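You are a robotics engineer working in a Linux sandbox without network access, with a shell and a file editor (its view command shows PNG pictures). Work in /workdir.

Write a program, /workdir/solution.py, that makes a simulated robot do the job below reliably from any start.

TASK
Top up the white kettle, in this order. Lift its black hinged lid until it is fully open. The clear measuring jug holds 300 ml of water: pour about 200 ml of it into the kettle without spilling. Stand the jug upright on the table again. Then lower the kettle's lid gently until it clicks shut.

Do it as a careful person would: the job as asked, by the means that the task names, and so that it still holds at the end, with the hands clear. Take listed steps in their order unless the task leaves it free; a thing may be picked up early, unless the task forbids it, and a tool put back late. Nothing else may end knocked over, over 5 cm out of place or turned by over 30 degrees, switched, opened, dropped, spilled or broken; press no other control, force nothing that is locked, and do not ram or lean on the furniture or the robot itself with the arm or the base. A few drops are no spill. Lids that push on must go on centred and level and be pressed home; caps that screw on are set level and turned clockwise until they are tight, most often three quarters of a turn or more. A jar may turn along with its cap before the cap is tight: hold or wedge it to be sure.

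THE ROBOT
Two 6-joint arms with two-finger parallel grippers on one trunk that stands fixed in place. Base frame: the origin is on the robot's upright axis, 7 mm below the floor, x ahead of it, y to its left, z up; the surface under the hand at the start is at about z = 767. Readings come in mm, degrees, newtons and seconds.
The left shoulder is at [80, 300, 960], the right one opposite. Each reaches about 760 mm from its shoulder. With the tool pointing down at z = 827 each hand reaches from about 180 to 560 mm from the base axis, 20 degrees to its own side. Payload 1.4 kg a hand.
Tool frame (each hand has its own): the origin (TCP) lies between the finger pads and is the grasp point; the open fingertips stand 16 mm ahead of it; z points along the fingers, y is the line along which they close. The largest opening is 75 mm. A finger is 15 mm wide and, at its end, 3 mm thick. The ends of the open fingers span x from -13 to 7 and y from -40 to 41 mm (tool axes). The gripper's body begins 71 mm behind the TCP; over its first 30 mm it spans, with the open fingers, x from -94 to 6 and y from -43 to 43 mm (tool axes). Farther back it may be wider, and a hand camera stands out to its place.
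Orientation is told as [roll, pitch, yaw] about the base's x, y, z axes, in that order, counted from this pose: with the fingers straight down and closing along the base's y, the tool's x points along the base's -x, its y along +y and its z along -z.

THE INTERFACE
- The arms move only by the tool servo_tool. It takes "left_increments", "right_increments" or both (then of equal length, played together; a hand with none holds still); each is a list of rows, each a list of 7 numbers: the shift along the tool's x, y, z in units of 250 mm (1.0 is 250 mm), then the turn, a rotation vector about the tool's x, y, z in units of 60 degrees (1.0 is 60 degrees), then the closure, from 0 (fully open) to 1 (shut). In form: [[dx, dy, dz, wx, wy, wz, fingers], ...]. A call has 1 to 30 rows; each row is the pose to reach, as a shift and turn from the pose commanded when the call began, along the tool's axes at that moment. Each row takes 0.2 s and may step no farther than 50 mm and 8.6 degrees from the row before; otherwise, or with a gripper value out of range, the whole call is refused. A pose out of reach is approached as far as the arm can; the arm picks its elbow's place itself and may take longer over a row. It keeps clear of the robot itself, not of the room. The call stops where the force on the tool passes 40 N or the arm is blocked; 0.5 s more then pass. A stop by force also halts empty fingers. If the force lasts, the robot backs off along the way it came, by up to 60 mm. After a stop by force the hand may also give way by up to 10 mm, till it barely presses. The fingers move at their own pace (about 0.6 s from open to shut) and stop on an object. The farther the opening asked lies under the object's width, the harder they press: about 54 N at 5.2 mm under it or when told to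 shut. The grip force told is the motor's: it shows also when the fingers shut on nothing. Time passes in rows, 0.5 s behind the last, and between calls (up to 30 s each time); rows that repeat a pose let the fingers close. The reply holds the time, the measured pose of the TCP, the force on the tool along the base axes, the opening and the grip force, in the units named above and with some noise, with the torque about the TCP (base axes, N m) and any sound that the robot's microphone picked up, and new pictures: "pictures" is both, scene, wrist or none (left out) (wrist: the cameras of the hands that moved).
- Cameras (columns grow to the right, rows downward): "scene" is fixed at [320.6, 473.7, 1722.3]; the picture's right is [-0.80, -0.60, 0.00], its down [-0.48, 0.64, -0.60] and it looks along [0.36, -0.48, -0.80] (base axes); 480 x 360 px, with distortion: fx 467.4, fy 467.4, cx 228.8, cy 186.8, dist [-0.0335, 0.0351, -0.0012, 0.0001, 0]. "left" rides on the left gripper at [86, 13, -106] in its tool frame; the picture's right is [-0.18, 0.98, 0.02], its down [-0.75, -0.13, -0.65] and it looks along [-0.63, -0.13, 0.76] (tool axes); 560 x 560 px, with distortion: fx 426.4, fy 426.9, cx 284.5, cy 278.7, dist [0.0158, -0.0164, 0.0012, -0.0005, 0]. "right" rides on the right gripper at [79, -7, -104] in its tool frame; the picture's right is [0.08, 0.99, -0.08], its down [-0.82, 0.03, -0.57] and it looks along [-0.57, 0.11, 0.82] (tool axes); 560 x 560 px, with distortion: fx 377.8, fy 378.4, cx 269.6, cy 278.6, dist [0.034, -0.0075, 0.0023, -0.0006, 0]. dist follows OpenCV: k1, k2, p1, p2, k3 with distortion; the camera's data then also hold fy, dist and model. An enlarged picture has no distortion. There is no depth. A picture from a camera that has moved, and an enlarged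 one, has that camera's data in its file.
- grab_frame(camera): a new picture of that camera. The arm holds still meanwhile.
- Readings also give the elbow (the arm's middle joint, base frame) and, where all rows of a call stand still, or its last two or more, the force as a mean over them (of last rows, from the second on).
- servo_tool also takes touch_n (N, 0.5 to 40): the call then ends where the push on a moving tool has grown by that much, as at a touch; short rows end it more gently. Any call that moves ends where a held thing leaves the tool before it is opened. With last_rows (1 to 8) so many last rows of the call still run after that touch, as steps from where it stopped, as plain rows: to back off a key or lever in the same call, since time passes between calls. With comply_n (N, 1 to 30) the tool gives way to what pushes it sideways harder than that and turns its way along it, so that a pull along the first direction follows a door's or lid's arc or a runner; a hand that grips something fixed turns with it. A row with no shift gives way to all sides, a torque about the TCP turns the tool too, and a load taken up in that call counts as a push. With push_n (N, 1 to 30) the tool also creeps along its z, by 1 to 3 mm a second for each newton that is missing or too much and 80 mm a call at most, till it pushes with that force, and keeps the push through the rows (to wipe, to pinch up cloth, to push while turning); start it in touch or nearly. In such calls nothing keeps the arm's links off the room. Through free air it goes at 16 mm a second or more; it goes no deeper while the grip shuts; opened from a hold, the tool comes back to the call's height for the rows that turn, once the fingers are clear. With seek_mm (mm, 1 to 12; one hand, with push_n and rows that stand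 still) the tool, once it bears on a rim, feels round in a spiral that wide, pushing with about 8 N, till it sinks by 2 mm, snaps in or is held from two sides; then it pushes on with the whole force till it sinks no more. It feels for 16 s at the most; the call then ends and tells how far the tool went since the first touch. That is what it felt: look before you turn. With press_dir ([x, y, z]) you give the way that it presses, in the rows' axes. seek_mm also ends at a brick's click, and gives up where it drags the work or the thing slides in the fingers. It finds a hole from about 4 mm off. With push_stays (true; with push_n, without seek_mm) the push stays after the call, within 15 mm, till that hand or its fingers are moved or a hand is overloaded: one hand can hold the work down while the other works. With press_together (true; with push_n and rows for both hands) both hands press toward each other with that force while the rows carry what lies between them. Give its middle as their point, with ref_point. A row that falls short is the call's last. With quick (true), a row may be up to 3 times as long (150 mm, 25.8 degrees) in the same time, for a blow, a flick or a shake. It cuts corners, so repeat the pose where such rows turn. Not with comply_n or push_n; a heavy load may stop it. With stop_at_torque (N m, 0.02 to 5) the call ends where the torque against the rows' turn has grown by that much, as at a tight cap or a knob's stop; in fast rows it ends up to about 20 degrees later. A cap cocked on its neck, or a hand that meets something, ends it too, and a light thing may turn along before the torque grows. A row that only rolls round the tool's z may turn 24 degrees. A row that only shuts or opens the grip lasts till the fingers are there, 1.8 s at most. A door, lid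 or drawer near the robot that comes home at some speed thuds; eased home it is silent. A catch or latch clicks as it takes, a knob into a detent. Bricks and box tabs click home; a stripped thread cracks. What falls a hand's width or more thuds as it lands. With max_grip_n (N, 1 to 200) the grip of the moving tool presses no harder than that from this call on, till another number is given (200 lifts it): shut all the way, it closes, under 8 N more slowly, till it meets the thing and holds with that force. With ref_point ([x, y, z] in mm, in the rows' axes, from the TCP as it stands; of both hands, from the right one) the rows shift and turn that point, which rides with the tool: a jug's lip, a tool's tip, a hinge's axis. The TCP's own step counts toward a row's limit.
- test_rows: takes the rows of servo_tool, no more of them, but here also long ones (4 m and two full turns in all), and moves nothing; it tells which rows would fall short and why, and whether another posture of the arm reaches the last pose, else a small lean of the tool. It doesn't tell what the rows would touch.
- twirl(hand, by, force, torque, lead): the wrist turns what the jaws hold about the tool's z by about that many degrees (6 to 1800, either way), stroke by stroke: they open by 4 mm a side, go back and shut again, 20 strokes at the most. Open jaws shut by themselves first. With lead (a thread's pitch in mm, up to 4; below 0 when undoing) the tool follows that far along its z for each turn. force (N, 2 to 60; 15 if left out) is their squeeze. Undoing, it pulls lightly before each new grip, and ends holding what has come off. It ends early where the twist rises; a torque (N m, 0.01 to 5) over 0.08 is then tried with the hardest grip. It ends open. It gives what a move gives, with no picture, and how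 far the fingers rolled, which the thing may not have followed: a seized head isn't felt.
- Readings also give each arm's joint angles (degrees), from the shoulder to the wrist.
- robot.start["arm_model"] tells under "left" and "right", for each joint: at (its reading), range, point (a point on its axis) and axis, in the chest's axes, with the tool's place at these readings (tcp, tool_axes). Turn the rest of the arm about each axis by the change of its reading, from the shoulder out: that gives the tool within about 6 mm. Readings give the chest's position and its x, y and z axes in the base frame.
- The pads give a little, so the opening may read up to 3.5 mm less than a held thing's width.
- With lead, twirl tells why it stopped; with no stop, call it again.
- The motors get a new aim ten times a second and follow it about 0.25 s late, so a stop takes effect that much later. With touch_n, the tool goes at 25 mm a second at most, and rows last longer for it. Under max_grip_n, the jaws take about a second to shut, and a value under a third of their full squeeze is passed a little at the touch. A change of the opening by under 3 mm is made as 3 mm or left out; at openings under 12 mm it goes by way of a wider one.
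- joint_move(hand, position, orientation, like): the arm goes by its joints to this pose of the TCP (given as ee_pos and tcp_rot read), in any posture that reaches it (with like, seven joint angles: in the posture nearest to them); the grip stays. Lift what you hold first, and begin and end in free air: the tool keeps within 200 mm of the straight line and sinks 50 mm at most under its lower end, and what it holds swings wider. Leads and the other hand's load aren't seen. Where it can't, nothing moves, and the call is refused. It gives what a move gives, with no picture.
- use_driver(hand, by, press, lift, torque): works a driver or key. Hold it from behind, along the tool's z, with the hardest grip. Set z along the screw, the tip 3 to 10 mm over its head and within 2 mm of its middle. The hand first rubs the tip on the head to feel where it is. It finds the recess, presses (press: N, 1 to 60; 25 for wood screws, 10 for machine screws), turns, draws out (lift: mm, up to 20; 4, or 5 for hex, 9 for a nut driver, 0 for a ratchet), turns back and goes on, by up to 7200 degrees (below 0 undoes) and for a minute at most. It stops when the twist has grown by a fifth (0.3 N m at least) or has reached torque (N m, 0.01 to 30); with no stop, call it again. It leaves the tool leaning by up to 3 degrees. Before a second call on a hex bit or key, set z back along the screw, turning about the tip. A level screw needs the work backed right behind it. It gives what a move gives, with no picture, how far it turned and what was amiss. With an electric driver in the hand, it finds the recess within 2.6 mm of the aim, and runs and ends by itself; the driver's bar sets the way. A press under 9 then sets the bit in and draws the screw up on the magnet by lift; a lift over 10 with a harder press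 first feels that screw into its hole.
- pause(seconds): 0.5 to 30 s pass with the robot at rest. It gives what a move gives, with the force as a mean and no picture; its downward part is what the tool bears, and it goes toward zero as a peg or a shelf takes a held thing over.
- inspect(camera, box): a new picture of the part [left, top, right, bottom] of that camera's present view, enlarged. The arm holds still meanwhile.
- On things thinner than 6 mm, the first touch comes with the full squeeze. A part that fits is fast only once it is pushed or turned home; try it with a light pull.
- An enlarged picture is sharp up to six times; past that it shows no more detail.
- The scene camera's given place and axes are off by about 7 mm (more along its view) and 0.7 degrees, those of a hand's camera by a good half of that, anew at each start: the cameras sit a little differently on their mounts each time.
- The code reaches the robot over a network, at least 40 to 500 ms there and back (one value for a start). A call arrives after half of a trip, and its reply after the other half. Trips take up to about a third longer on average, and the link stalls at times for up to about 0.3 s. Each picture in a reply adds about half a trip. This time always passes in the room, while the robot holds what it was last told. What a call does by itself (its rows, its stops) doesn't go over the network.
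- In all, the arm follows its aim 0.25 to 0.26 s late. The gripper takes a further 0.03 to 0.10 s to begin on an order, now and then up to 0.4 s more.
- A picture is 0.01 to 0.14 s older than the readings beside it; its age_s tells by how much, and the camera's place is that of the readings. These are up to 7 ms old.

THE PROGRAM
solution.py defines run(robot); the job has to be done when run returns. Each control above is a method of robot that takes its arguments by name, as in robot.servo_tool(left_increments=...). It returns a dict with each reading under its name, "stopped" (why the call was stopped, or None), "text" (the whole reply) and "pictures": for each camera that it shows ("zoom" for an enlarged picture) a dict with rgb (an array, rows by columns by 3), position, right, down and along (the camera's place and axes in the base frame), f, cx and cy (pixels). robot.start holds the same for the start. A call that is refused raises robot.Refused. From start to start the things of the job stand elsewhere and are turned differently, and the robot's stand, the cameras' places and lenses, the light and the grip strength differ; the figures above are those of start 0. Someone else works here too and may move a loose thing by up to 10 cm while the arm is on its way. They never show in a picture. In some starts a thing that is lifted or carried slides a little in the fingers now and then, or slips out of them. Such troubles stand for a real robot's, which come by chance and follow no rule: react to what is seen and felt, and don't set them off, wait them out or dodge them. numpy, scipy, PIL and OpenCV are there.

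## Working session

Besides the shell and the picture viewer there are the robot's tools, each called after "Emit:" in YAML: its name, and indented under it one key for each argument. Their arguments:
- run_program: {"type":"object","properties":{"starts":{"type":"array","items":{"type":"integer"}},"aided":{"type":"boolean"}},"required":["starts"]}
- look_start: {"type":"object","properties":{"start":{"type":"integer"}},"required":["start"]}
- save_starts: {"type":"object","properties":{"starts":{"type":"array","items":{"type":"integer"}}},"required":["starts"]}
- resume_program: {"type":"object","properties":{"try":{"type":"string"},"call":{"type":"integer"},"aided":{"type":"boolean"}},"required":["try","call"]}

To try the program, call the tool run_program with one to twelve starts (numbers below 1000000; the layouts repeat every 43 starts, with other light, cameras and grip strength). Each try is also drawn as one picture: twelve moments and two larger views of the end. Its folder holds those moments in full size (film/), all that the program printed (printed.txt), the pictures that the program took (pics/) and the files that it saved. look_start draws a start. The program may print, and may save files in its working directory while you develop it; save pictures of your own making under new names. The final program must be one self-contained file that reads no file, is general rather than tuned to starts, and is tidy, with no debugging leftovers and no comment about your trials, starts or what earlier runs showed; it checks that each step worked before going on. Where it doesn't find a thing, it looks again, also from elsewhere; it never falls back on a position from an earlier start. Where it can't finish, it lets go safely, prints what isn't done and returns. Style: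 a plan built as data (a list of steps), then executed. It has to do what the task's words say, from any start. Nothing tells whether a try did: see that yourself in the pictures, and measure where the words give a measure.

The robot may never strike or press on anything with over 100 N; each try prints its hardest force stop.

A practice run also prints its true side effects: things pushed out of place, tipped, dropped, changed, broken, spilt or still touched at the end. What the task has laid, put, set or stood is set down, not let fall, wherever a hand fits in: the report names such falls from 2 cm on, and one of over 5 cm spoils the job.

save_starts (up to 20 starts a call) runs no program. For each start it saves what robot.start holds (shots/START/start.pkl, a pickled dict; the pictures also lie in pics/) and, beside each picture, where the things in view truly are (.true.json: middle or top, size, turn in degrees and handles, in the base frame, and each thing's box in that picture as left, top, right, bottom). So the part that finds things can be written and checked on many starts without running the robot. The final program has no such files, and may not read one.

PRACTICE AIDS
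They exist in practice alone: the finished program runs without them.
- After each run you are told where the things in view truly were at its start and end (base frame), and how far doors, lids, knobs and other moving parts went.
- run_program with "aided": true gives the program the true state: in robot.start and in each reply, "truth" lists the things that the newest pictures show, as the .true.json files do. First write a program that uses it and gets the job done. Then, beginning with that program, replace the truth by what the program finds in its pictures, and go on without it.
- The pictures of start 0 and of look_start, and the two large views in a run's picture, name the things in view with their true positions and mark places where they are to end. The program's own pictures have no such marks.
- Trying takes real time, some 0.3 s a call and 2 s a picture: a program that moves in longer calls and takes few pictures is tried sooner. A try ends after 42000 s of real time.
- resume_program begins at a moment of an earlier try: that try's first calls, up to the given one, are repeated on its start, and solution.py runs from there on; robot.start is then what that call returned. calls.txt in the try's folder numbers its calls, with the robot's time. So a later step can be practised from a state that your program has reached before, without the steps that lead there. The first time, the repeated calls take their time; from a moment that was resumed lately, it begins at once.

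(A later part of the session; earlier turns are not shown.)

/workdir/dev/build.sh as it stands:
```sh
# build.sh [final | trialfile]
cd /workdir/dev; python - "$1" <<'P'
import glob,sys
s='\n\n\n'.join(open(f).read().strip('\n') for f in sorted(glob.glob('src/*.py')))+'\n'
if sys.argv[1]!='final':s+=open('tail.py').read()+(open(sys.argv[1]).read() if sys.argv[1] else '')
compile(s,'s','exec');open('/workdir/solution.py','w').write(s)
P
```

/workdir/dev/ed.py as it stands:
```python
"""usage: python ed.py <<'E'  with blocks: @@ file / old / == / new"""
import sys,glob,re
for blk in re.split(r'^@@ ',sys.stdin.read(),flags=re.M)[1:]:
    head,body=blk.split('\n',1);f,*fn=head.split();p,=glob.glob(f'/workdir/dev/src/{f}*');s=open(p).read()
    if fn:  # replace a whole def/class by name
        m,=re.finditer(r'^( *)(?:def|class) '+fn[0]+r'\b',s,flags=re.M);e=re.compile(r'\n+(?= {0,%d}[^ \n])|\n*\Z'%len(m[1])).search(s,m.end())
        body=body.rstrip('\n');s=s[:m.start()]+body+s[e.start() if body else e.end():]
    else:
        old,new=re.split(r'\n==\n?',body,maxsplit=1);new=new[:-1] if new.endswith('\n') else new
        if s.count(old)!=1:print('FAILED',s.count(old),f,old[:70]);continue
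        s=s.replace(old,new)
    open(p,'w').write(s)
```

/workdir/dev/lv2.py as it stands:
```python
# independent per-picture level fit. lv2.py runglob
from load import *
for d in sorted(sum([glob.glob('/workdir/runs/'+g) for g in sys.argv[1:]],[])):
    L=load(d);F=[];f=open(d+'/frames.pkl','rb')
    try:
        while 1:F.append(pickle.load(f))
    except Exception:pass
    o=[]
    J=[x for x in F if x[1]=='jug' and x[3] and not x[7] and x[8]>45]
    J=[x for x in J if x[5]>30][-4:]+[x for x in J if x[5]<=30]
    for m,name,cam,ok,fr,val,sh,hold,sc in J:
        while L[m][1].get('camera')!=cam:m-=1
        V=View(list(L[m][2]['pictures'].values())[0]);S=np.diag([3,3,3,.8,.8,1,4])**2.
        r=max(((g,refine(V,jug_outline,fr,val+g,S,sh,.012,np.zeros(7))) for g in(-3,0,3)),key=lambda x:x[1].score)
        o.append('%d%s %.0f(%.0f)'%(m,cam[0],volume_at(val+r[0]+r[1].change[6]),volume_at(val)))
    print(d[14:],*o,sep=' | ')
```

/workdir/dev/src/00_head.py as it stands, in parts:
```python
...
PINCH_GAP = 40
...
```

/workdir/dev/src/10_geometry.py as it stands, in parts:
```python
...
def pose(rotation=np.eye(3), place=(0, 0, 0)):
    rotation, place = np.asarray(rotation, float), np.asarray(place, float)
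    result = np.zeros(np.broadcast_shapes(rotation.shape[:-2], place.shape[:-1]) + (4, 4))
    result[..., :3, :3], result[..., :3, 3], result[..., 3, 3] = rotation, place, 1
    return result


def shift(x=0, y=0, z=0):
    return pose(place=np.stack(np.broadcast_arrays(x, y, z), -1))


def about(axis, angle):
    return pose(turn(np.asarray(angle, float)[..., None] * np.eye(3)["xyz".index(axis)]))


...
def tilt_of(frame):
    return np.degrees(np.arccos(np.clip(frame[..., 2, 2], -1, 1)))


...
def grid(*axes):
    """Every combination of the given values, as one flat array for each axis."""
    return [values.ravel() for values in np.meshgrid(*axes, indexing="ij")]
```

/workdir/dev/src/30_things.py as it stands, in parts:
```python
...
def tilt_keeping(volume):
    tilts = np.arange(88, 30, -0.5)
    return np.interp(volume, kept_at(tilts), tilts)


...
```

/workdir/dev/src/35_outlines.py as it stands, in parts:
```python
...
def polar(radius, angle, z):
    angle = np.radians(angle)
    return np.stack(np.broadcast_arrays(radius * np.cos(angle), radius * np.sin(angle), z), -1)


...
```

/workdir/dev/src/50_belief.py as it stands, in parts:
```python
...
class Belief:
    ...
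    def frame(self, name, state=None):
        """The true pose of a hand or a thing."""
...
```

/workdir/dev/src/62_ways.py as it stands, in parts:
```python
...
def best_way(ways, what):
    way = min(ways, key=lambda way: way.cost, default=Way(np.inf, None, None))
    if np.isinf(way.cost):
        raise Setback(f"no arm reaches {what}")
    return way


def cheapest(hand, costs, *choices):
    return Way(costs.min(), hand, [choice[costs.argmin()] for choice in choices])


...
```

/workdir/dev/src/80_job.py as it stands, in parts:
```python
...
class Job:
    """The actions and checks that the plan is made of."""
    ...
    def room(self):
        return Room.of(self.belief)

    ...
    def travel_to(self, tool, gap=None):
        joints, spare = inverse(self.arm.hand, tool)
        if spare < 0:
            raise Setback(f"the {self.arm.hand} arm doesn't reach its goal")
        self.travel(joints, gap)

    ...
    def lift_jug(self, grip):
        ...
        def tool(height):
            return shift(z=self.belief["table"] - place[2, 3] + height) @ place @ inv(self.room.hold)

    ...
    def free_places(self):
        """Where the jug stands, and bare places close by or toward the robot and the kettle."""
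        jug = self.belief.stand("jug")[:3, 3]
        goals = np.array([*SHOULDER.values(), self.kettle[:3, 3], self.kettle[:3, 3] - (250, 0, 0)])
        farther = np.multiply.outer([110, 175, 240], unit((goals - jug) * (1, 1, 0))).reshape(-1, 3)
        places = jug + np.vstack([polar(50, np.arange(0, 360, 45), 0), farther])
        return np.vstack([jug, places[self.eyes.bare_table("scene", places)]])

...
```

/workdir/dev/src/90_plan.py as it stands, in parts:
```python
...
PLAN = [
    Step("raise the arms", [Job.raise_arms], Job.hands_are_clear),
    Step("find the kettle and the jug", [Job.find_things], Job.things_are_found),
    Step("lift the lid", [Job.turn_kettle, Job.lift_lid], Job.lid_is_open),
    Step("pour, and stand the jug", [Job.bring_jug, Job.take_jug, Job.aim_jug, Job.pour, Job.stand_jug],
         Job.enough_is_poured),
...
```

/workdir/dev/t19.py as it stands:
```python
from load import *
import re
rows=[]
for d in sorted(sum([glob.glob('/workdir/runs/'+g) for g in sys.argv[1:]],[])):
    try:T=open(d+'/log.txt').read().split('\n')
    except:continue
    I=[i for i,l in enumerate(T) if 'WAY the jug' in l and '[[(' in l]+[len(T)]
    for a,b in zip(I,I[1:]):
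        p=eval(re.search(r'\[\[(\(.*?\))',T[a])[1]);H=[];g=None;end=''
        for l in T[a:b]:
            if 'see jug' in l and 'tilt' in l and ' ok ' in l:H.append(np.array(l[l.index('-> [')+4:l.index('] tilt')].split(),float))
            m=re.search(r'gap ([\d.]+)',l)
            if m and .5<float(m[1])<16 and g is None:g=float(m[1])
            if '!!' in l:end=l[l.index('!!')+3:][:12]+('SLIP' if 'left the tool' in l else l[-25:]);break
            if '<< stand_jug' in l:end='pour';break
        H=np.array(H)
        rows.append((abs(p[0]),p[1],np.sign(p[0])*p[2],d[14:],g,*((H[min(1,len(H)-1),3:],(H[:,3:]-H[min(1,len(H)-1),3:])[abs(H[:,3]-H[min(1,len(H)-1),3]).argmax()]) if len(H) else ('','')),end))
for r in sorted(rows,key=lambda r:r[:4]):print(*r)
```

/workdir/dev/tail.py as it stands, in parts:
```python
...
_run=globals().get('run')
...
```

View /workdir/dev/a.png

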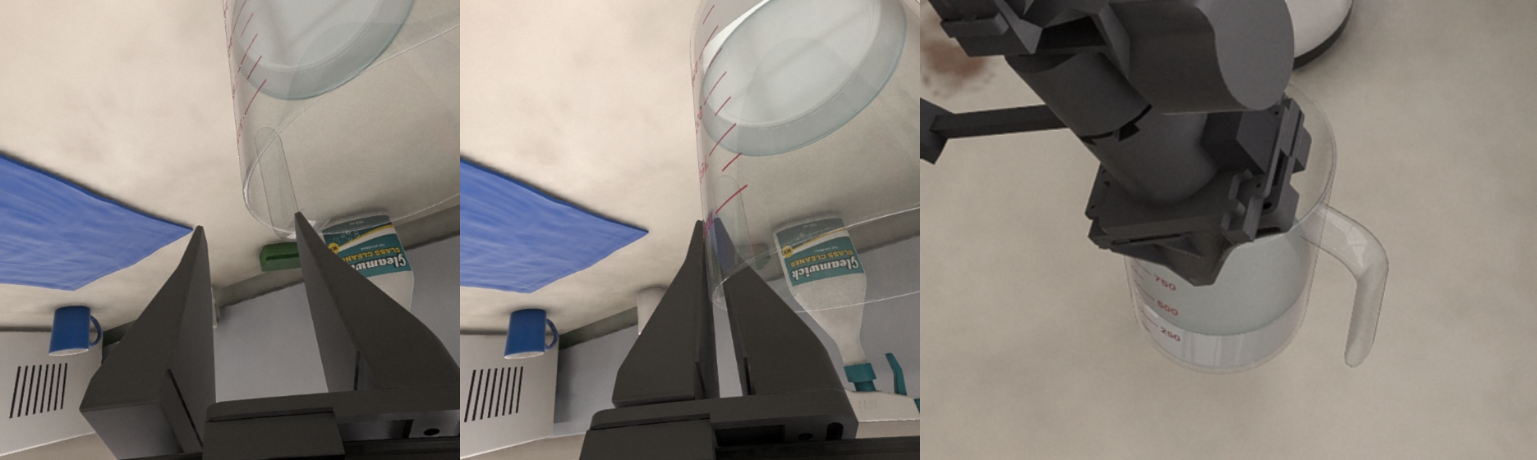

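Emit:
run_program:
  starts: [343749,890285]
  aided: true

```text
start 343749: the program ran to its end; ended at 556 s after 271 calls; force stops 0; side effects: none; picture: runs/046_start343749/film.png
truly, at the start (base frame, mm): kettle lid middle [621.0, 300.0, 949.0], turned to -0.0 degrees (shut 0.0, open 82.0); measuring jug middle [766.0, -74.0, 823.0], turned 33.0 degrees; kettle middle [593.0, 299.0, 848.0], turned -177.0 degrees; kettle switch middle [565.0, 395.0, 773.0], turned to -0.0 degrees (shut 0.0, open 14.0); microfibre cloth middle [604.0, -391.0, 753.0], its own corners [[427.0, -235.0, 754.0], [450.0, -558.0, 756.0], [772.0, -541.0, 754.0], [749.0, -219.0, 754.0]], 100% lying open
truly, at the end (base frame, mm): kettle lid middle [623.0, 304.0, 949.0], turned to -0.0 degrees (shut 0.0, open 82.0); measuring jug middle [560.0, 44.0, 823.0], turned -39.0 degrees; kettle middle [595.0, 305.0, 848.0], turned 179.0 degrees
truly, parts that move: kettle lid turns from 0 (shut) to 82 (open) degrees: -0 at the start, -0 to 82 on the way, -0 at the end; kettle switch turns from 0 (shut) to 14 (open) degrees: -0 at the start, -0 to -0 on the way, 0 at the end; spray bottle trigger turns from 0 (shut) to 20 (open) degrees: -0 at the start, -0 to -0 on the way, -0 at the end
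pour, and stand the jug: the fingers missed the jug's wall
pour, and stand the jug: the right arm doesn't reach its goal
Poured 212 of 284 ml; the jug stands and the lid is shut.

start 890285: the program ran to its end; ended at 336 s after 165 calls; force stops 0; side effects: none; picture: runs/046_start890285/film.png
truly, at the start (base frame, mm): kettle lid middle [576.0, 252.0, 949.0], turned to -0.0 degrees (shut 0.0, open 82.0); measuring jug middle [733.0, -65.0, 823.0], turned 117.0 degrees; kettle middle [580.0, 224.0, 848.0], turned -80.0 degrees; tea table top top [764.0, -416.0, 750.0], turned 7.0 degrees; kettle switch middle [489.0, 183.0, 772.0], turned to -0.0 degrees (shut 0.0, open 14.0); microfibre cloth middle [661.0, -389.0, 753.0], its own corners [[477.0, -240.0, 754.0], [513.0, -562.0, 755.0], [835.0, -532.0, 753.0], [798.0, -211.0, 753.0]], 100% lying open
truly, at the end (base frame, mm): kettle lid middle [577.0, 251.0, 949.0], turned to -0.0 degrees (shut 0.0, open 82.0); measuring jug middle [534.0, 56.0, 823.0], turned 98.0 degrees; kettle middle [581.0, 224.0, 848.0], turned -81.0 degrees; tea table top top [764.0, -416.0, 750.0], turned 7.0 degrees
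truly, parts that move: kettle lid turns from 0 (shut) to 82 (open) degrees: -0 at the start, -0 to 82 on the way, -0 at the end; kettle switch turns from 0 (shut) to 14 (open) degrees: -0 at the start, -0 to -0 on the way, 0 at the end; spray bottle trigger turns from 0 (shut) to 20 (open) degrees: -0 at the start, -0 to -0 on the way, -0 at the end
pour, and stand the jug: the right arm doesn't reach its goal
Poured 189 of 290 ml; the jug stands and the lid is shut.
```

```bash
cd /workdir/dev; python t19.py '046*'; grep -h -E "WAY|!!|EXTRA" ../runs/046_start*/log.txt | cut -c1-200; grep -B8 -A1 "missed the jug" ../runs/046_start343749/log.txt | cut -c1-170; sed -n 128,140p ../runs/045_start343749/calls.txt | cut -c1-200
```

```text
40 45 -1 046_start890285 6.8 [-1.8 -0.5  9.2] [-0.5  0.3  1. ] pour
70 30 -1 046_start343749 4.3 [-2.6 -1.7  2.8] [-4.   0.7  1.1] pour
85 30 -1 046_start343749 3.4 [ 4.1 -1.4  3.1] [ 0.2  0.1 -0.3] 
100 65 -1 046_start343749 None   bring_jug Ses missed the jug's wall")
100 70 -1 046_start343749 5.8 [-0.4 -0.7 11.3] [1.4 0.3 0.1] bring_jug Se doesn't reach its goal")
130 75 -1 046_start343749 7.4 [ 2.  -1.  -4.6] [-0.1  0.   0.4] 
145 58 1 046_start890285 None   bring_jug Se doesn't reach its goal")
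145 65 1 046_start890285 5.4 [ 1.  -1.1  6. ] [0.2 0.  0. ] 
[10] WAY the kettle 5.9 left [220, 37, -100]
[33] WAY the lid 0.7 left [-40, 1, 45]
[50] WAY the jug 17.4 right [[(100, 65, -1)], array([537.,  34.,  -7.])]
[69] !! bring_jug Setback("the fingers missed the jug's wall")
[82] WAY the jug 20.0 right [[(100, 70, -1)], array([546.,  27., -26.])]
[101] !! bring_jug Setback("the right arm doesn't reach its goal")
[102] WAY the table 0.2 right [array([761., -98.,  34.])]
[123] WAY the jug 28.0 right [[(-130, 75, 1)], array([561.,  25.,  17.])]
[151] WAY the jug 3.5 left [[(85, 30, -1)], array([529.,  61., -40.])]
[176] WAY the jug 0.5 left [[(-70, 30, 1)]]
[188] WAY the kettle's mouth 1.1 left [70]
[205] WAY the table 0.0 left [array([533.,  56., -39.])]
[219] WAY the lid 0.7 left [-40, 1, 45]
[235] WAY the knob 0.6 left [240, 45]
[247] EXTRA {'heard': 'click'}
[254] WAY the knob 1.0 left [220, 30]
[10] WAY the kettle 1.0 None []
[10] WAY the lid 0.4 left [30, -1, 45]
[33] WAY the jug 12.9 right [[(145, 58, 1)], array([514.,  37.,  97.])]
[43] !! bring_jug Setback("the right arm doesn't reach its goal")
[56] WAY the jug 15.4 right [[(145, 65, 1)], array([525.,  39.,  97.])]
[85] WAY the jug 1.0 left [[(40, 45, -1)]]
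[98] WAY the kettle's mouth 0.7 left [-80]
[117] WAY the table 0.0 left [array([522.,  43.,  97.])]
[131] WAY the lid 0.4 left [30, -1, 45]
[146] WAY the knob 0.4 left [40, 55]
[157] EXTRA {'heard': 'click'}
[61]  see jug right ok 0.34/69 0.34/69 [ 1.2 -4.2  1.6 -0.4  0.1 -0.7  0.4] -> [744.4 -82.7  33.2] 40.5
[62] r t142 [715. -33. 930.] miss [ 3.1 -1.6  6.9] [-0.2  0.3 -1.4  0.2 -0.1  0. ] gap 39.1 lid 82.0
[63]  see jug scene ok 0.49/91 0.48/90 [ 0.2 -0.2 -0.3  0.2 -0.2  0.  -0.3] -> [744.5 -82.8  33.2] 40.4
[64]  see jug right NO 0.15/10 0.22/16 [-0.2 -0.5 -0.9 -0.2 -0.5 -0.1 -0. ] -> [744.5 -82.8  33.2] 40.4
[65] r t146 [715. -33. 888.] miss [ 6.7  7.8 21.2] [ 0.3 -0.3 -1.  -2.8  0.8 -0.3] gap 39.1 lid 82.0
[66] r t148 [715. -33. 888.] miss [ 5.9  7.1 20.1] [ 0.1 -0.8  0.3 -3.8  1.3 -0.1] gap 39.1 lid 82.0
[67] r t150 [715. -33. 888.] miss [ 4.7  6.3 19.1] [ 0.1 -0.8  0.1 -2.9  1.2  0.1] gap 38.9 lid 82.0
[68] r t152 [715. -33. 888.] miss [ 3.6  5.9 18.6] [ 0.1 -1.1  0.6 -2.9  1.3  0.2] gap 38.9 lid 82.0
[69] !! bring_jug Setback("the fingers missed the jug's wall")
[69] << bring_jug cpu4 k [625. 305. 751.] 86.0  m [755. -85. 751.] 35.0  lid 82.0 tab 753.3
128 264.2 s servo_tool
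129 268.4 s servo_tool
130 268.6 s grab_frame
131 269.1 s inspect
132 271.8 s grab_frame
133 272.5 s inspect
134 273.5 s inspect
135 274.7 s inspect
136 275.6 s inspect
137 279.6 s servo_tool
138 279.8 s grab_frame
139 280.3 s inspect
140 281.9 s inspect
```

```bash
cd /workdir/dev && python ed.py <<'E'
@@ 62 standing_ways
def standing_ways(room, hand, goal, places):
    """Poses, near to a goal, in which the carried jug can be stood."""
    place, yaw = grid(np.arange(len(places)), np.arange(-60, 61, 10))
    jugs = pose(goal[:3, :3], places[place]) @ about("z", yaw)
    strain = room.strain(hand, shift(z=[0, 42]) @ jugs[:, None] @ inv(room.hold), PINCH_GAP, "table")
    yield cheapest(hand, strain / 2 + norm(places[place] - goal[:3, 3], axis=1) / 12 + abs(yaw) / 10, jugs)
@@ 80
            self.lift_jug(choice[0])
            self.put_jug(choice[1])
==
            grip, goal = choice
            self.lift_jug(grip)
            self.put_jug(goal, goal[:3, 3] + polar(*grid([0, 20], np.arange(0, 360, 45)), 0))
@@ 80
    def put_jug(self, place):
        """Stand the jug at a place, let go once the table bears it, and draw the fingers out."""
==
    def put_jug(self, goal, places):
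        """Stand the jug at one of some places, let go once the table bears it, and draw the fingers out."""
@@ 80
        self.travel_to(tool(40))
==
        place, = best_way(standing_ways(self.room, self.arm.hand, goal, places), "the table").choice
        self.travel_to(tool(40))
@@ 80
        self.put_jug(*best_way(standing_ways(self.room, self.arm.hand, self.free_places()), "the table").choice)
==
        self.put_jug(self.room.jug, self.free_places())
@@ 90
TRIES = 4
==
TRIES = 6
E
cat > tr3.py <<'E'
def trial(robot):
    po=Job.pour;n=[0];en=Job.enough_is_poured
    def pour(s):
        global POURED_ML
        POURED_ML=200 if n[0] else 172;n[0]+=1
        try:po(s)
        finally:POURED_ML=200
    def enough(s):
        en(s);print('after pour',n[0],'%.0f'%s.poured);return n[0]>1
    PLAN[3]=PLAN[3]._replace(actions=[pour if a is po else a for a in PLAN[3].actions],check=enough);del PLAN[4:7]
    _run(robot)
E
python smoke.py 0 7 13 0 5 && bash build.sh tr3.py
```

```text
7:r100/65,l-115/30,l-55/30 13:r145/65,l40/45 0:r-130/65,l-130/45,l40/45 5:l-40/45
clean 4 picks [0 1 1 2]
```

Emit:
run_program:
  starts: [19,25,27,31,36]
  aided: true

```text
start 19: the program ran to its end; ended at 284 s after 137 calls; force stops 0; side effects: none; picture: runs/047_start19/film.png
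truly, at the start (base frame, mm): kettle lid middle [447.0, 107.0, 957.0], turned to -0.0 degrees (shut 0.0, open 82.0); measuring jug middle [586.0, -176.0, 831.0], turned 88.0 degrees; kettle middle [474.0, 114.0, 856.0], turned 15.0 degrees; microfibre cloth middle [532.0, -552.0, 761.0], its own corners [[387.0, -364.0, 762.0], [348.0, -685.0, 763.0], [668.0, -731.0, 761.0], [707.0, -410.0, 761.0]], 100% lying open; kettle switch middle [522.0, 26.0, 780.0], turned to -0.0 degrees (shut 0.0, open 14.0)
truly, at the end (base frame, mm): kettle lid middle [497.0, 120.0, 1015.0], turned to 82.0 degrees (shut 0.0, open 82.0); measuring jug middle [597.0, -176.0, 831.0], turned 89.0 degrees; kettle middle [476.0, 114.0, 856.0], turned 15.0 degrees; tea table top top [626.0, -602.0, 758.0], turned -7.0 degrees
truly, parts that move: kettle lid turns from 0 (shut) to 82 (open) degrees: -0 at the start, -0 to 82 on the way, 82 at the end; kettle switch turns from 0 (shut) to 14 (open) degrees: -0 at the start, -0 to -0 on the way, 0 at the end
after pour 1 171
pour, and stand the jug: the check doesn't hold yet
after pour 1 172
after pour 2 204
Poured 204 of 290 ml; the jug stands and the lid is shut.

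start 25: the program ran to its end; ended at 278 s after 136 calls; force stops 0; side effects: none; picture: runs/047_start25/film.png
truly, at the start (base frame, mm): kettle lid middle [451.0, 45.0, 959.0], turned to -0.0 degrees (shut 0.0, open 82.0); measuring jug middle [616.0, -165.0, 833.0], turned 94.0 degrees; kettle middle [478.0, 53.0, 859.0], turned 17.0 degrees; tea table top top [745.0, -564.0, 761.0], turned -1.0 degrees; kettle switch middle [529.0, -32.0, 783.0], turned to -0.0 degrees (shut 0.0, open 14.0); kettle base middle [702.0, 224.0, 772.0], turned -107.0 degrees; microfibre cloth middle [646.0, -522.0, 764.0], its own corners [[486.0, -349.0, 764.0], [475.0, -672.0, 766.0], [798.0, -689.0, 764.0], [808.0, -365.0, 764.0]], 100% lying open; spray bottle middle [814.0, -198.0, 894.0], turned -109.0 degrees
truly, at the end (base frame, mm): kettle lid middle [500.0, 60.0, 1017.0], turned to 82.0 degrees (shut 0.0, open 82.0); measuring jug middle [630.0, -157.0, 833.0], turned 96.0 degrees; kettle middle [479.0, 53.0, 859.0], turned 18.0 degrees; tea table top top [745.0, -564.0, 761.0], turned -1.0 degrees
truly, parts that move: kettle lid turns from 0 (shut) to 82 (open) degrees: -0 at the start, -0 to 82 on the way, 82 at the end; kettle switch turns from 0 (shut) to 14 (open) degrees: -0 at the start, -0 to -0 on the way, 0 at the end; spray bottle trigger turns from 0 (shut) to 20 (open) degrees: -0 at the start, -0 to -0 on the way, -0 at the end
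after pour 1 173
pour, and stand the jug: the check doesn't hold yet
after pour 1 176
after pour 2 191
Poured 191 of 287 ml; the jug stands and the lid is shut.

start 27: the program ran to its end; ended at 247 s after 136 calls; force stops 0; side effects: none; picture: runs/047_start27/film.png
truly, at the start (base frame, mm): kettle lid middle [542.0, 67.0, 965.0], turned to -0.0 degrees (shut 0.0, open 82.0); measuring jug middle [568.0, -162.0, 839.0], turned 124.0 degrees; kettle middle [570.0, 66.0, 865.0], turned -3.0 degrees; tea table top top [669.0, -572.0, 767.0], turned -7.0 degrees; microfibre cloth middle [575.0, -521.0, 770.0], its own corners [[432.0, -333.0, 770.0], [391.0, -654.0, 772.0], [710.0, -702.0, 770.0], [751.0, -381.0, 770.0]], 100% lying open; kettle switch middle [590.0, -32.0, 789.0], turned to -0.0 degrees (shut 0.0, open 14.0)
truly, at the end (base frame, mm): kettle lid middle [597.0, 64.0, 1023.0], turned to 82.0 degrees (shut 0.0, open 82.0); measuring jug middle [578.0, -159.0, 839.0], turned 126.0 degrees; kettle middle [575.0, 64.0, 865.0], turned -2.0 degrees; tea table top top [669.0, -572.0, 767.0], turned -7.0 degrees
truly, parts that move: kettle lid turns from 0 (shut) to 82 (open) degrees: -0 at the start, -0 to 82 on the way, 82 at the end; kettle switch turns from 0 (shut) to 14 (open) degrees: -0 at the start, -0 to -0 on the way, 0 at the end; spray bottle trigger turns from 0 (shut) to 20 (open) degrees: -0 at the start, -0 to -0 on the way, -0 at the end
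after pour 1 166
pour, and stand the jug: the check doesn't hold yet
after pour 1 167
after pour 2 188
Poured 188 of 288 ml; the jug stands and the lid is shut.

start 31: the program ran to its end; ended at 288 s after 160 calls; force stops 0; side effects: none; picture: runs/047_start31/film.png
truly, at the start (base frame, mm): kettle lid middle [565.0, 164.0, 968.0], turned to -0.0 degrees (shut 0.0, open 82.0); measuring jug middle [603.0, -32.0, 841.0], turned -168.0 degrees; kettle middle [593.0, 167.0, 867.0], turned 7.0 degrees; tea table top top [714.0, -462.0, 769.0], turned 3.0 degrees; microfibre cloth middle [612.0, -429.0, 772.0], its own corners [[438.0, -269.0, 773.0], [455.0, -592.0, 774.0], [777.0, -582.0, 772.0], [761.0, -259.0, 772.0]], 100% lying open
truly, at the end (base frame, mm): kettle lid middle [618.0, 170.0, 1025.0], turned to 82.0 degrees (shut 0.0, open 82.0); measuring jug middle [568.0, -48.0, 841.0], turned -126.0 degrees; kettle middle [596.0, 167.0, 867.0], turned 8.0 degrees; tea table top top [714.0, -462.0, 769.0], turned 3.0 degrees
truly, parts that move: kettle lid turns from 0 (shut) to 82 (open) degrees: -0 at the start, -0 to 82 on the way, 82 at the end; kettle switch turns from 0 (shut) to 14 (open) degrees: -0 at the start, -0 to -0 on the way, 0 at the end; spray bottle trigger turns from 0 (shut) to 20 (open) degrees: -0 at the start, -0 to -0 on the way, -0 at the end
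after pour 1 199
pour, and stand the jug: the check doesn't hold yet
after pour 1 195
after pour 2 220
Poured 220 of 300 ml; the jug stands and the lid is shut.

start 36: the program ran to its end; ended at 254 s after 135 calls; force stops 0; side effects: none; picture: runs/047_start36/film.png
truly, at the start (base frame, mm): kettle lid middle [510.0, 14.0, 968.0], turned to -0.0 degrees (shut 0.0, open 82.0); measuring jug middle [486.0, -257.0, 842.0], turned 163.0 degrees; kettle middle [511.0, 42.0, 867.0], turned 89.0 degrees; tea table top top [729.0, -576.0, 769.0], turned -2.0 degrees; kettle switch middle [608.0, 65.0, 791.0], turned to -0.0 degrees (shut 0.0, open 14.0); microfibre cloth middle [631.0, -533.0, 772.0], its own corners [[473.0, -357.0, 773.0], [458.0, -680.0, 774.0], [780.0, -702.0, 772.0], [795.0, -379.0, 772.0]], 100% lying open; kettle base middle [810.0, 217.0, 781.0], turned -96.0 degrees
truly, at the end (base frame, mm): kettle lid middle [512.0, 67.0, 1025.0], turned to 82.0 degrees (shut 0.0, open 82.0); measuring jug middle [490.0, -260.0, 842.0], turned 166.0 degrees; kettle middle [513.0, 45.0, 867.0], turned 91.0 degrees; tea table top top [729.0, -576.0, 769.0], turned -2.0 degrees
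truly, parts that move: kettle lid turns from 0 (shut) to 82 (open) degrees: -0 at the start, -0 to 82 on the way, 82 at the end; kettle switch turns from 0 (shut) to 14 (open) degrees: -0 at the start, -0 to -0 on the way, 0 at the end; spray bottle trigger turns from 0 (shut) to 20 (open) degrees: -0 at the start, -0 to -0 on the way, -0 at the end
after pour 1 151
pour, and stand the jug: the check doesn't hold yet
after pour 1 176
after pour 2 219
Poured 219 of 283 ml; the jug stands and the lid is shut.
```

```bash
cd /workdir/dev; python lv2.py '047*'; grep -E "see jug" ../runs/047_start36/log.txt | grep -v tilt | cut -c1-150; python t18.py '047*' | head -10 | cut -c1-80
```

```text
047_start19 | 39s 282(288) | 40r 296(289) | 42s 284(289) | 43r 300(289) | 81r 122(122) | 82s 105(119) | 90s 104(117) | 92r 121(120) | 93s 114(118) | 95s 109(116) | 96r 121(118) | 98s 107(117) | 99r 133(117) | 135r 88(88) | 136s 74(86)
047_start25 | 39s 282(285) | 40r 290(286) | 42s 283(286) | 43r 297(287) | 80r 111(115) | 81s 117(113) | 89s 135(114) | 91r 111(111) | 92s 104(111) | 94s 121(112) | 95r 110(112) | 97s 102(111) | 98r 124(113) | 134r 91(94) | 135s 108(96)
047_start27 | 37r 297(287) | 39s 284(287) | 40r 289(287) | 42s 281(287) | 80r 124(124) | 81s 114(122) | 89s 115(120) | 91r 124(124) | 92s 114(121) | 94s 113(119) | 95r 124(121) | 97s 113(120) | 134r 103(102) | 135s 74(100)
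047_start31 | 62r 310(300) | 66l 309(300) | 68s 295(300) | 69l 283(300) | 105l 101(100) | 114s 106(103) | 116l 102(105) | 119s 104(106) | 120l 101(104) | 158l 80(78)
047_start36 | 33r 284(284) | 36r 279(283) | 39r 279(283) | 41s 287(283) | 79r 130(132) | 88s 113(127) | 90r 112(107) | 91s 110(108) | 94r 110(109) | 96s 113(109) | 133r 65(64)
[10]  see jug scene ok 0.44/92 0.44/92 [-0.6 -0.4  1.4 -0.2  0.7  1.3 -1.8] -> [ 509.  -265.3  163.3] 40.9
[32]  see jug scene ok 0.47/100 0.47/99 [ 0.1  0.1 -0.1 -0.2  0.3  0.  -0.1] -> [ 494.8 -258.3  163. ] 40.7
[33]  see jug right ok 0.40/76 0.39/74 [ 5.1  6.  -4.3  1.  -0.2 -0.2 -0.1] -> [ 490.9 -258.9  162.8] 40.7
[35]  see jug scene NO 0.42/8 0.48/10 [-0.6  0.4  0.2 -0.2  0.1 -0.2 -0. ] -> [ 490.9 -258.9  162.8] 40.7
[36]  see jug right ok 0.31/57 0.40/73 [-0.9  1.2  6.6  0.6  0.8  0.4  0.2] -> [ 492.2 -258.9  166.1] 40.6
[38]  see jug scene NO 0.48/10 0.51/11 [-0.7 -0.5 -0.2 -0.1  0.1 -0.2  0. ] -> [ 492.2 -258.9  166.1] 40.6
[39]  see jug right ok 0.43/79 0.42/78 [-0.5  0.5  2.3  0.3  0.1  0.2 -0.1] -> [ 492.3 -258.7  166.2] 40.5
[41]  see jug scene ok 0.45/77 0.46/80 [-0.4 -1.7 -0.6  0.   0.3 -1.3  0. ] -> [ 492.6 -258.2  165.5] 40.6
[42]  see jug right ok 0.41/23 0.46/25 [ 2.4  2.5 -0.2 -0.1 -0.3 -0.1  0. ] -> [ 491.9 -258.2  165.4] 40.6
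[80]  see jug right ok 0.46/85 0.46/85 [ 1.5 -1.2  1.9  0.1 -0.2 -0.1 -3.4] -> [ 488.6 -254.7  165.3] 21.6
[80]  see jug scene NO 0.33/9 0.33/10 [-2.   2.1  0.8 -0.1  0.  -0.1 -0.1] -> [ 488.6 -254.7  165.3] 21.6
[88]  see jug scene ok 0.43/89 0.43/89 [ 1.4 -1.2 -0.1 -0.6  0.  -2.7 -1. ] -> [ 490.8 -256.1  165.3] 21.0
[91]  see jug right ok 0.40/76 0.41/78 [-0.3  3.3 -3.   0.5 -0.4 -0.4  3.4] -> [ 491.1 -257.1  165.3] 18.3
[91]  see jug scene ok 0.44/93 0.44/92 [-0.4  0.8  0.  -0.   0.3 -0.   0.2] -> [ 491.2 -257.4  165.3] 18.4
[93]  see jug scene NO 0.41/9 0.42/9 [ 0.1  1.3  0.5 -0.1  0.1  0.1  0.1] -> [ 491.2 -257.4  165.3] 18.4
[94]  see jug right ok 0.43/80 0.45/84 [-0.7  1.   2.3  0.8  0.1  0.6  0.3] -> [ 491.4 -257.4  165.4] 18.6
[96]  see jug scene ok 0.40/74 0.40/75 [-0.3  0.4 -0.3 -0.   0.2 -0.2  0.1] -> [ 491.5 -257.5  165.4] 18.6
[97]  see jug right ok 0.43/25 0.45/25 [ 1.5  1.   0.4 -0.   0.1 -0.   0. ] -> [ 491.2 -257.4  165.4] 18.6
[134]  see jug right ok 0.46/86 0.46/86 [-1.6  0.   1.2  0.6  0.1  1.6  3.6] -> [ 495.2 -260.1  167.3] 12.8
[134]  see jug scene NO 0.33/8 0.30/7 [ 0.4  1.7  0.2 -0.1  0.3  0.1 -0.1] -> [ 495.2 -260.1  167.3] 12.8
047_start19     289.1   69.1   72.4   74.6    0.4    2.8  117.6 poured 172 43 [(
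047_start19     117.6   72.0   74.4   91.0   -0.2    2.8   86.0 poured 32 99 [(1
047_start25     286.7   69.2   72.9   74.8    0.6    2.7  112.9 poured 174 43 [(
047_start25     112.9   71.3   74.3   91.0    0.9    2.5   96.0 poured 17 98 [(1
047_start27     287.5   69.4   72.6   74.7   -0.7    2.4  119.9 poured 168 43 [(
047_start27     119.9   72.4   74.2   91.0   -0.1    2.5   99.8 poured 20 98 [(1
047_start31     299.7   67.9   71.4   73.8   -0.9    2.5  103.7 poured 196 72 [(
047_start31     103.7   70.5   73.6   91.0   -1.3    2.5   79.9 poured 24 123 [(
047_start36     283.4   69.1   73.5   75.0   -0.3    2.3  109.1 poured 174 42 [(
047_start36     109.1   72.0   75.0   91.0   -0.3    2.3   64.7 poured 44 97 [(1
```

```bash
cd /workdir/dev && python ed.py <<'E'
@@ 00
ABOUT_ML = 25
==
ABOUT_ML = 28
SHORT_ML = 18  # a pour that falls so far short is topped up
@@ 80
        self.water_at_first = self.water_before_pour = None
==
        self.water_at_first = self.water_before_pour = self.water_meant_to_stay = None
@@ 80
        tilts = np.linspace(tilt_of(self.belief.frame("jug")), tilt_keeping(goal), 8)
==
        if self.water_meant_to_stay:
            goal -= np.clip(0.7 * (water - self.water_meant_to_stay), 0, ABOUT_ML)
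        tilts = np.linspace(tilt_of(self.belief.frame("jug")), tilt_keeping(goal), 8)
@@ 80
        finally:
==
            self.water_meant_to_stay = goal
        finally:
@@ 80
        The arm rises as its load runs out, and that is allowed for.
==
        The arm's rising as its load runs out is allowed for, and so is the shortfall of a pour before this one.
@@ 80
POURED_ML - ABOUT_ML
==
POURED_ML - SHORT_ML
E
cat > tr3.py <<'E'
OVERTILT=.8
def trial(robot):
    en=Job.enough_is_poured
    def enough(s):
        r=en(s);print('read %.0f'%s.poured);return r
    PLAN[3]=PLAN[3]._replace(check=enough);del PLAN[4:7]
    _run(robot)
E
python smoke.py 0 7 5 && bash build.sh tr3.py
```

```text
7:r100/65,l-115/30,l-55/30 5:l-40/45
clean 2 picks [0 1 0 1]
```

Emit:
run_program:
  starts: [25,27,40,890285]
  aided: true

```text
start 25: the program ran to its end; ended at 191 s after 92 calls; force stops 0; side effects: none; picture: runs/048_start25/film.png
truly, at the start (base frame, mm): kettle lid middle [451.0, 45.0, 959.0], turned to -0.0 degrees (shut 0.0, open 82.0); measuring jug middle [616.0, -165.0, 833.0], turned 94.0 degrees; kettle middle [478.0, 53.0, 859.0], turned 17.0 degrees; tea table top top [745.0, -564.0, 761.0], turned -1.0 degrees; kettle switch middle [529.0, -32.0, 783.0], turned to -0.0 degrees (shut 0.0, open 14.0); kettle base middle [702.0, 224.0, 772.0], turned -107.0 degrees; microfibre cloth middle [646.0, -522.0, 764.0], its own corners [[486.0, -349.0, 764.0], [475.0, -672.0, 766.0], [798.0, -689.0, 764.0], [808.0, -365.0, 764.0]], 100% lying open; spray bottle middle [814.0, -198.0, 894.0], turned -109.0 degrees
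truly, at the end (base frame, mm): kettle lid middle [500.0, 60.0, 1017.0], turned to 82.0 degrees (shut 0.0, open 82.0); measuring jug middle [622.0, -162.0, 833.0], turned 95.0 degrees; kettle middle [479.0, 53.0, 859.0], turned 18.0 degrees; tea table top top [745.0, -564.0, 761.0], turned -1.0 degrees
truly, parts that move: kettle lid turns from 0 (shut) to 82 (open) degrees: -0 at the start, -0 to 82 on the way, 82 at the end; kettle switch turns from 0 (shut) to 14 (open) degrees: -0 at the start, -0 to -0 on the way, 0 at the end; spray bottle trigger turns from 0 (shut) to 20 (open) degrees: -0 at the start, -0 to -0 on the way, -0 at the end
read 175
pour, and stand the jug: the check doesn't hold yet
read 183
Poured 183 of 287 ml; the jug stands and the lid is shut.

start 27: the program ran to its end; ended at 252 s after 138 calls; force stops 0; side effects: none; picture: runs/048_start27/film.png
truly, at the start (base frame, mm): kettle lid middle [542.0, 67.0, 965.0], turned to -0.0 degrees (shut 0.0, open 82.0); measuring jug middle [568.0, -162.0, 839.0], turned 124.0 degrees; kettle middle [570.0, 66.0, 865.0], turned -3.0 degrees; tea table top top [669.0, -572.0, 767.0], turned -7.0 degrees; microfibre cloth middle [575.0, -521.0, 770.0], its own corners [[432.0, -333.0, 770.0], [391.0, -654.0, 772.0], [710.0, -702.0, 770.0], [751.0, -381.0, 770.0]], 100% lying open; kettle switch middle [590.0, -32.0, 789.0], turned to -0.0 degrees (shut 0.0, open 14.0)
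truly, at the end (base frame, mm): kettle lid middle [596.0, 64.0, 1023.0], turned to 82.0 degrees (shut 0.0, open 82.0); measuring jug middle [580.0, -160.0, 839.0], turned 126.0 degrees; kettle middle [574.0, 64.0, 865.0], turned -2.0 degrees; tea table top top [669.0, -572.0, 767.0], turned -7.0 degrees
truly, parts that move: kettle lid turns from 0 (shut) to 82 (open) degrees: -0 at the start, -0 to 82 on the way, 82 at the end; kettle switch turns from 0 (shut) to 14 (open) degrees: -0 at the start, -0 to -0 on the way, 0 at the end; spray bottle trigger turns from 0 (shut) to 20 (open) degrees: -0 at the start, -0 to -0 on the way, -0 at the end
read 172
pour, and stand the jug: the check doesn't hold yet
read 173
read 187
Poured 187 of 288 ml; the jug stands and the lid is shut.

start 40: the program ran to its end; ended at 177 s after 85 calls; force stops 0; side effects: none; picture: runs/048_start40/film.png
truly, at the start (base frame, mm): kettle lid middle [498.0, 86.0, 960.0], turned to -0.0 degrees (shut 0.0, open 82.0); measuring jug middle [313.0, -117.0, 834.0], turned 73.0 degrees; kettle middle [525.0, 77.0, 859.0], turned -16.0 degrees; spray bottle middle [582.0, -383.0, 889.0], turned -124.0 degrees; kettle switch middle [521.0, -22.0, 783.0], turned to -0.0 degrees (shut 0.0, open 14.0); microfibre cloth middle [161.0, -485.0, 764.0], its own corners [[173.0, -249.0, 765.0], [-66.0, -467.0, 766.0], [147.0, -710.0, 764.0], [386.0, -492.0, 764.0]], 100% lying open; sponge middle [538.0, -592.0, 778.0]
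truly, at the end (base frame, mm): kettle lid middle [550.0, 71.0, 1018.0], turned to 82.0 degrees (shut 0.0, open 82.0); measuring jug middle [315.0, -117.0, 834.0], turned 74.0 degrees; kettle middle [529.0, 76.0, 859.0], turned -15.0 degrees
truly, parts that move: kettle lid turns from 0 (shut) to 82 (open) degrees: -0 at the start, -0 to 82 on the way, 82 at the end; kettle switch turns from 0 (shut) to 14 (open) degrees: -0 at the start, -0 to -0 on the way, 0 at the end; spray bottle trigger turns from 0 (shut) to 20 (open) degrees: -0 at the start, -0 to -0 on the way, -0 at the end
read 187
Poured 187 of 282 ml; the jug stands and the lid is shut.

start 890285: the program ran to its end; ended at 396 s after 196 calls; force stops 0; side effects: none; picture: runs/048_start890285/film.png
truly, at the start (base frame, mm): kettle lid middle [576.0, 252.0, 949.0], turned to -0.0 degrees (shut 0.0, open 82.0); measuring jug middle [733.0, -65.0, 823.0], turned 117.0 degrees; kettle middle [580.0, 224.0, 848.0], turned -80.0 degrees; tea table top top [764.0, -416.0, 750.0], turned 7.0 degrees; kettle switch middle [489.0, 183.0, 772.0], turned to -0.0 degrees (shut 0.0, open 14.0); microfibre cloth middle [661.0, -389.0, 753.0], its own corners [[477.0, -240.0, 754.0], [513.0, -562.0, 755.0], [835.0, -532.0, 753.0], [798.0, -211.0, 753.0]], 100% lying open
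truly, at the end (base frame, mm): kettle lid middle [585.0, 202.0, 1007.0], turned to 82.0 degrees (shut 0.0, open 82.0); measuring jug middle [548.0, 58.0, 823.0], turned 100.0 degrees; kettle middle [581.0, 223.0, 848.0], turned -81.0 degrees; tea table top top [764.0, -416.0, 750.0], turned 7.0 degrees
truly, parts that move: kettle lid turns from 0 (shut) to 82 (open) degrees: -0 at the start, -0 to 82 on the way, 82 at the end; kettle switch turns from 0 (shut) to 14 (open) degrees: -0 at the start, -0 to -0 on the way, 0 at the end; spray bottle trigger turns from 0 (shut) to 20 (open) degrees: -0 at the start, -0 to -0 on the way, -0 at the end
pour, and stand the jug: the right arm doesn't reach its goal
read 0
read 148
pour, and stand the jug: the check doesn't hold yet
read 134
read 209
Poured 209 of 290 ml; the jug stands and the lid is shut.
```

```bash
cd /workdir/dev && (python smoke.py 0 $(seq 0 21) > s1.txt 2>&1 & python smoke.py 0 $(seq 22 42) > s2.txt 2>&1; wait); grep -v ':[lr]' s1.txt s2.txt; bash build.sh final; cd /workdir; awk 'length>120' solution.py; grep -c -E "DEV|pickle" solution.py; cp solution.py dev/final_049.py && python -c "
import numpy as np,glob
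used={int(d.split('start')[1]) for d in glob.glob('runs/*start*') if d.split('start')[1].isdigit()}
s=[int(x) for x in np.random.default_rng().integers(1000,1000000,12)];print(s,[x%43 for x in s],used&set(s))"
```

```text
s1.txt:clean 22 picks [ 0  5 15  2]
s2.txt:clean 21 picks [ 0  9 12]
0
[573288, 11447, 205664, 613593, 508484, 639649, 273161, 672891, 565558, 653546, 971182, 884948] [12, 9, 38, 26, 9, 24, 25, 27, 22, 32, 27, 8] set()
```

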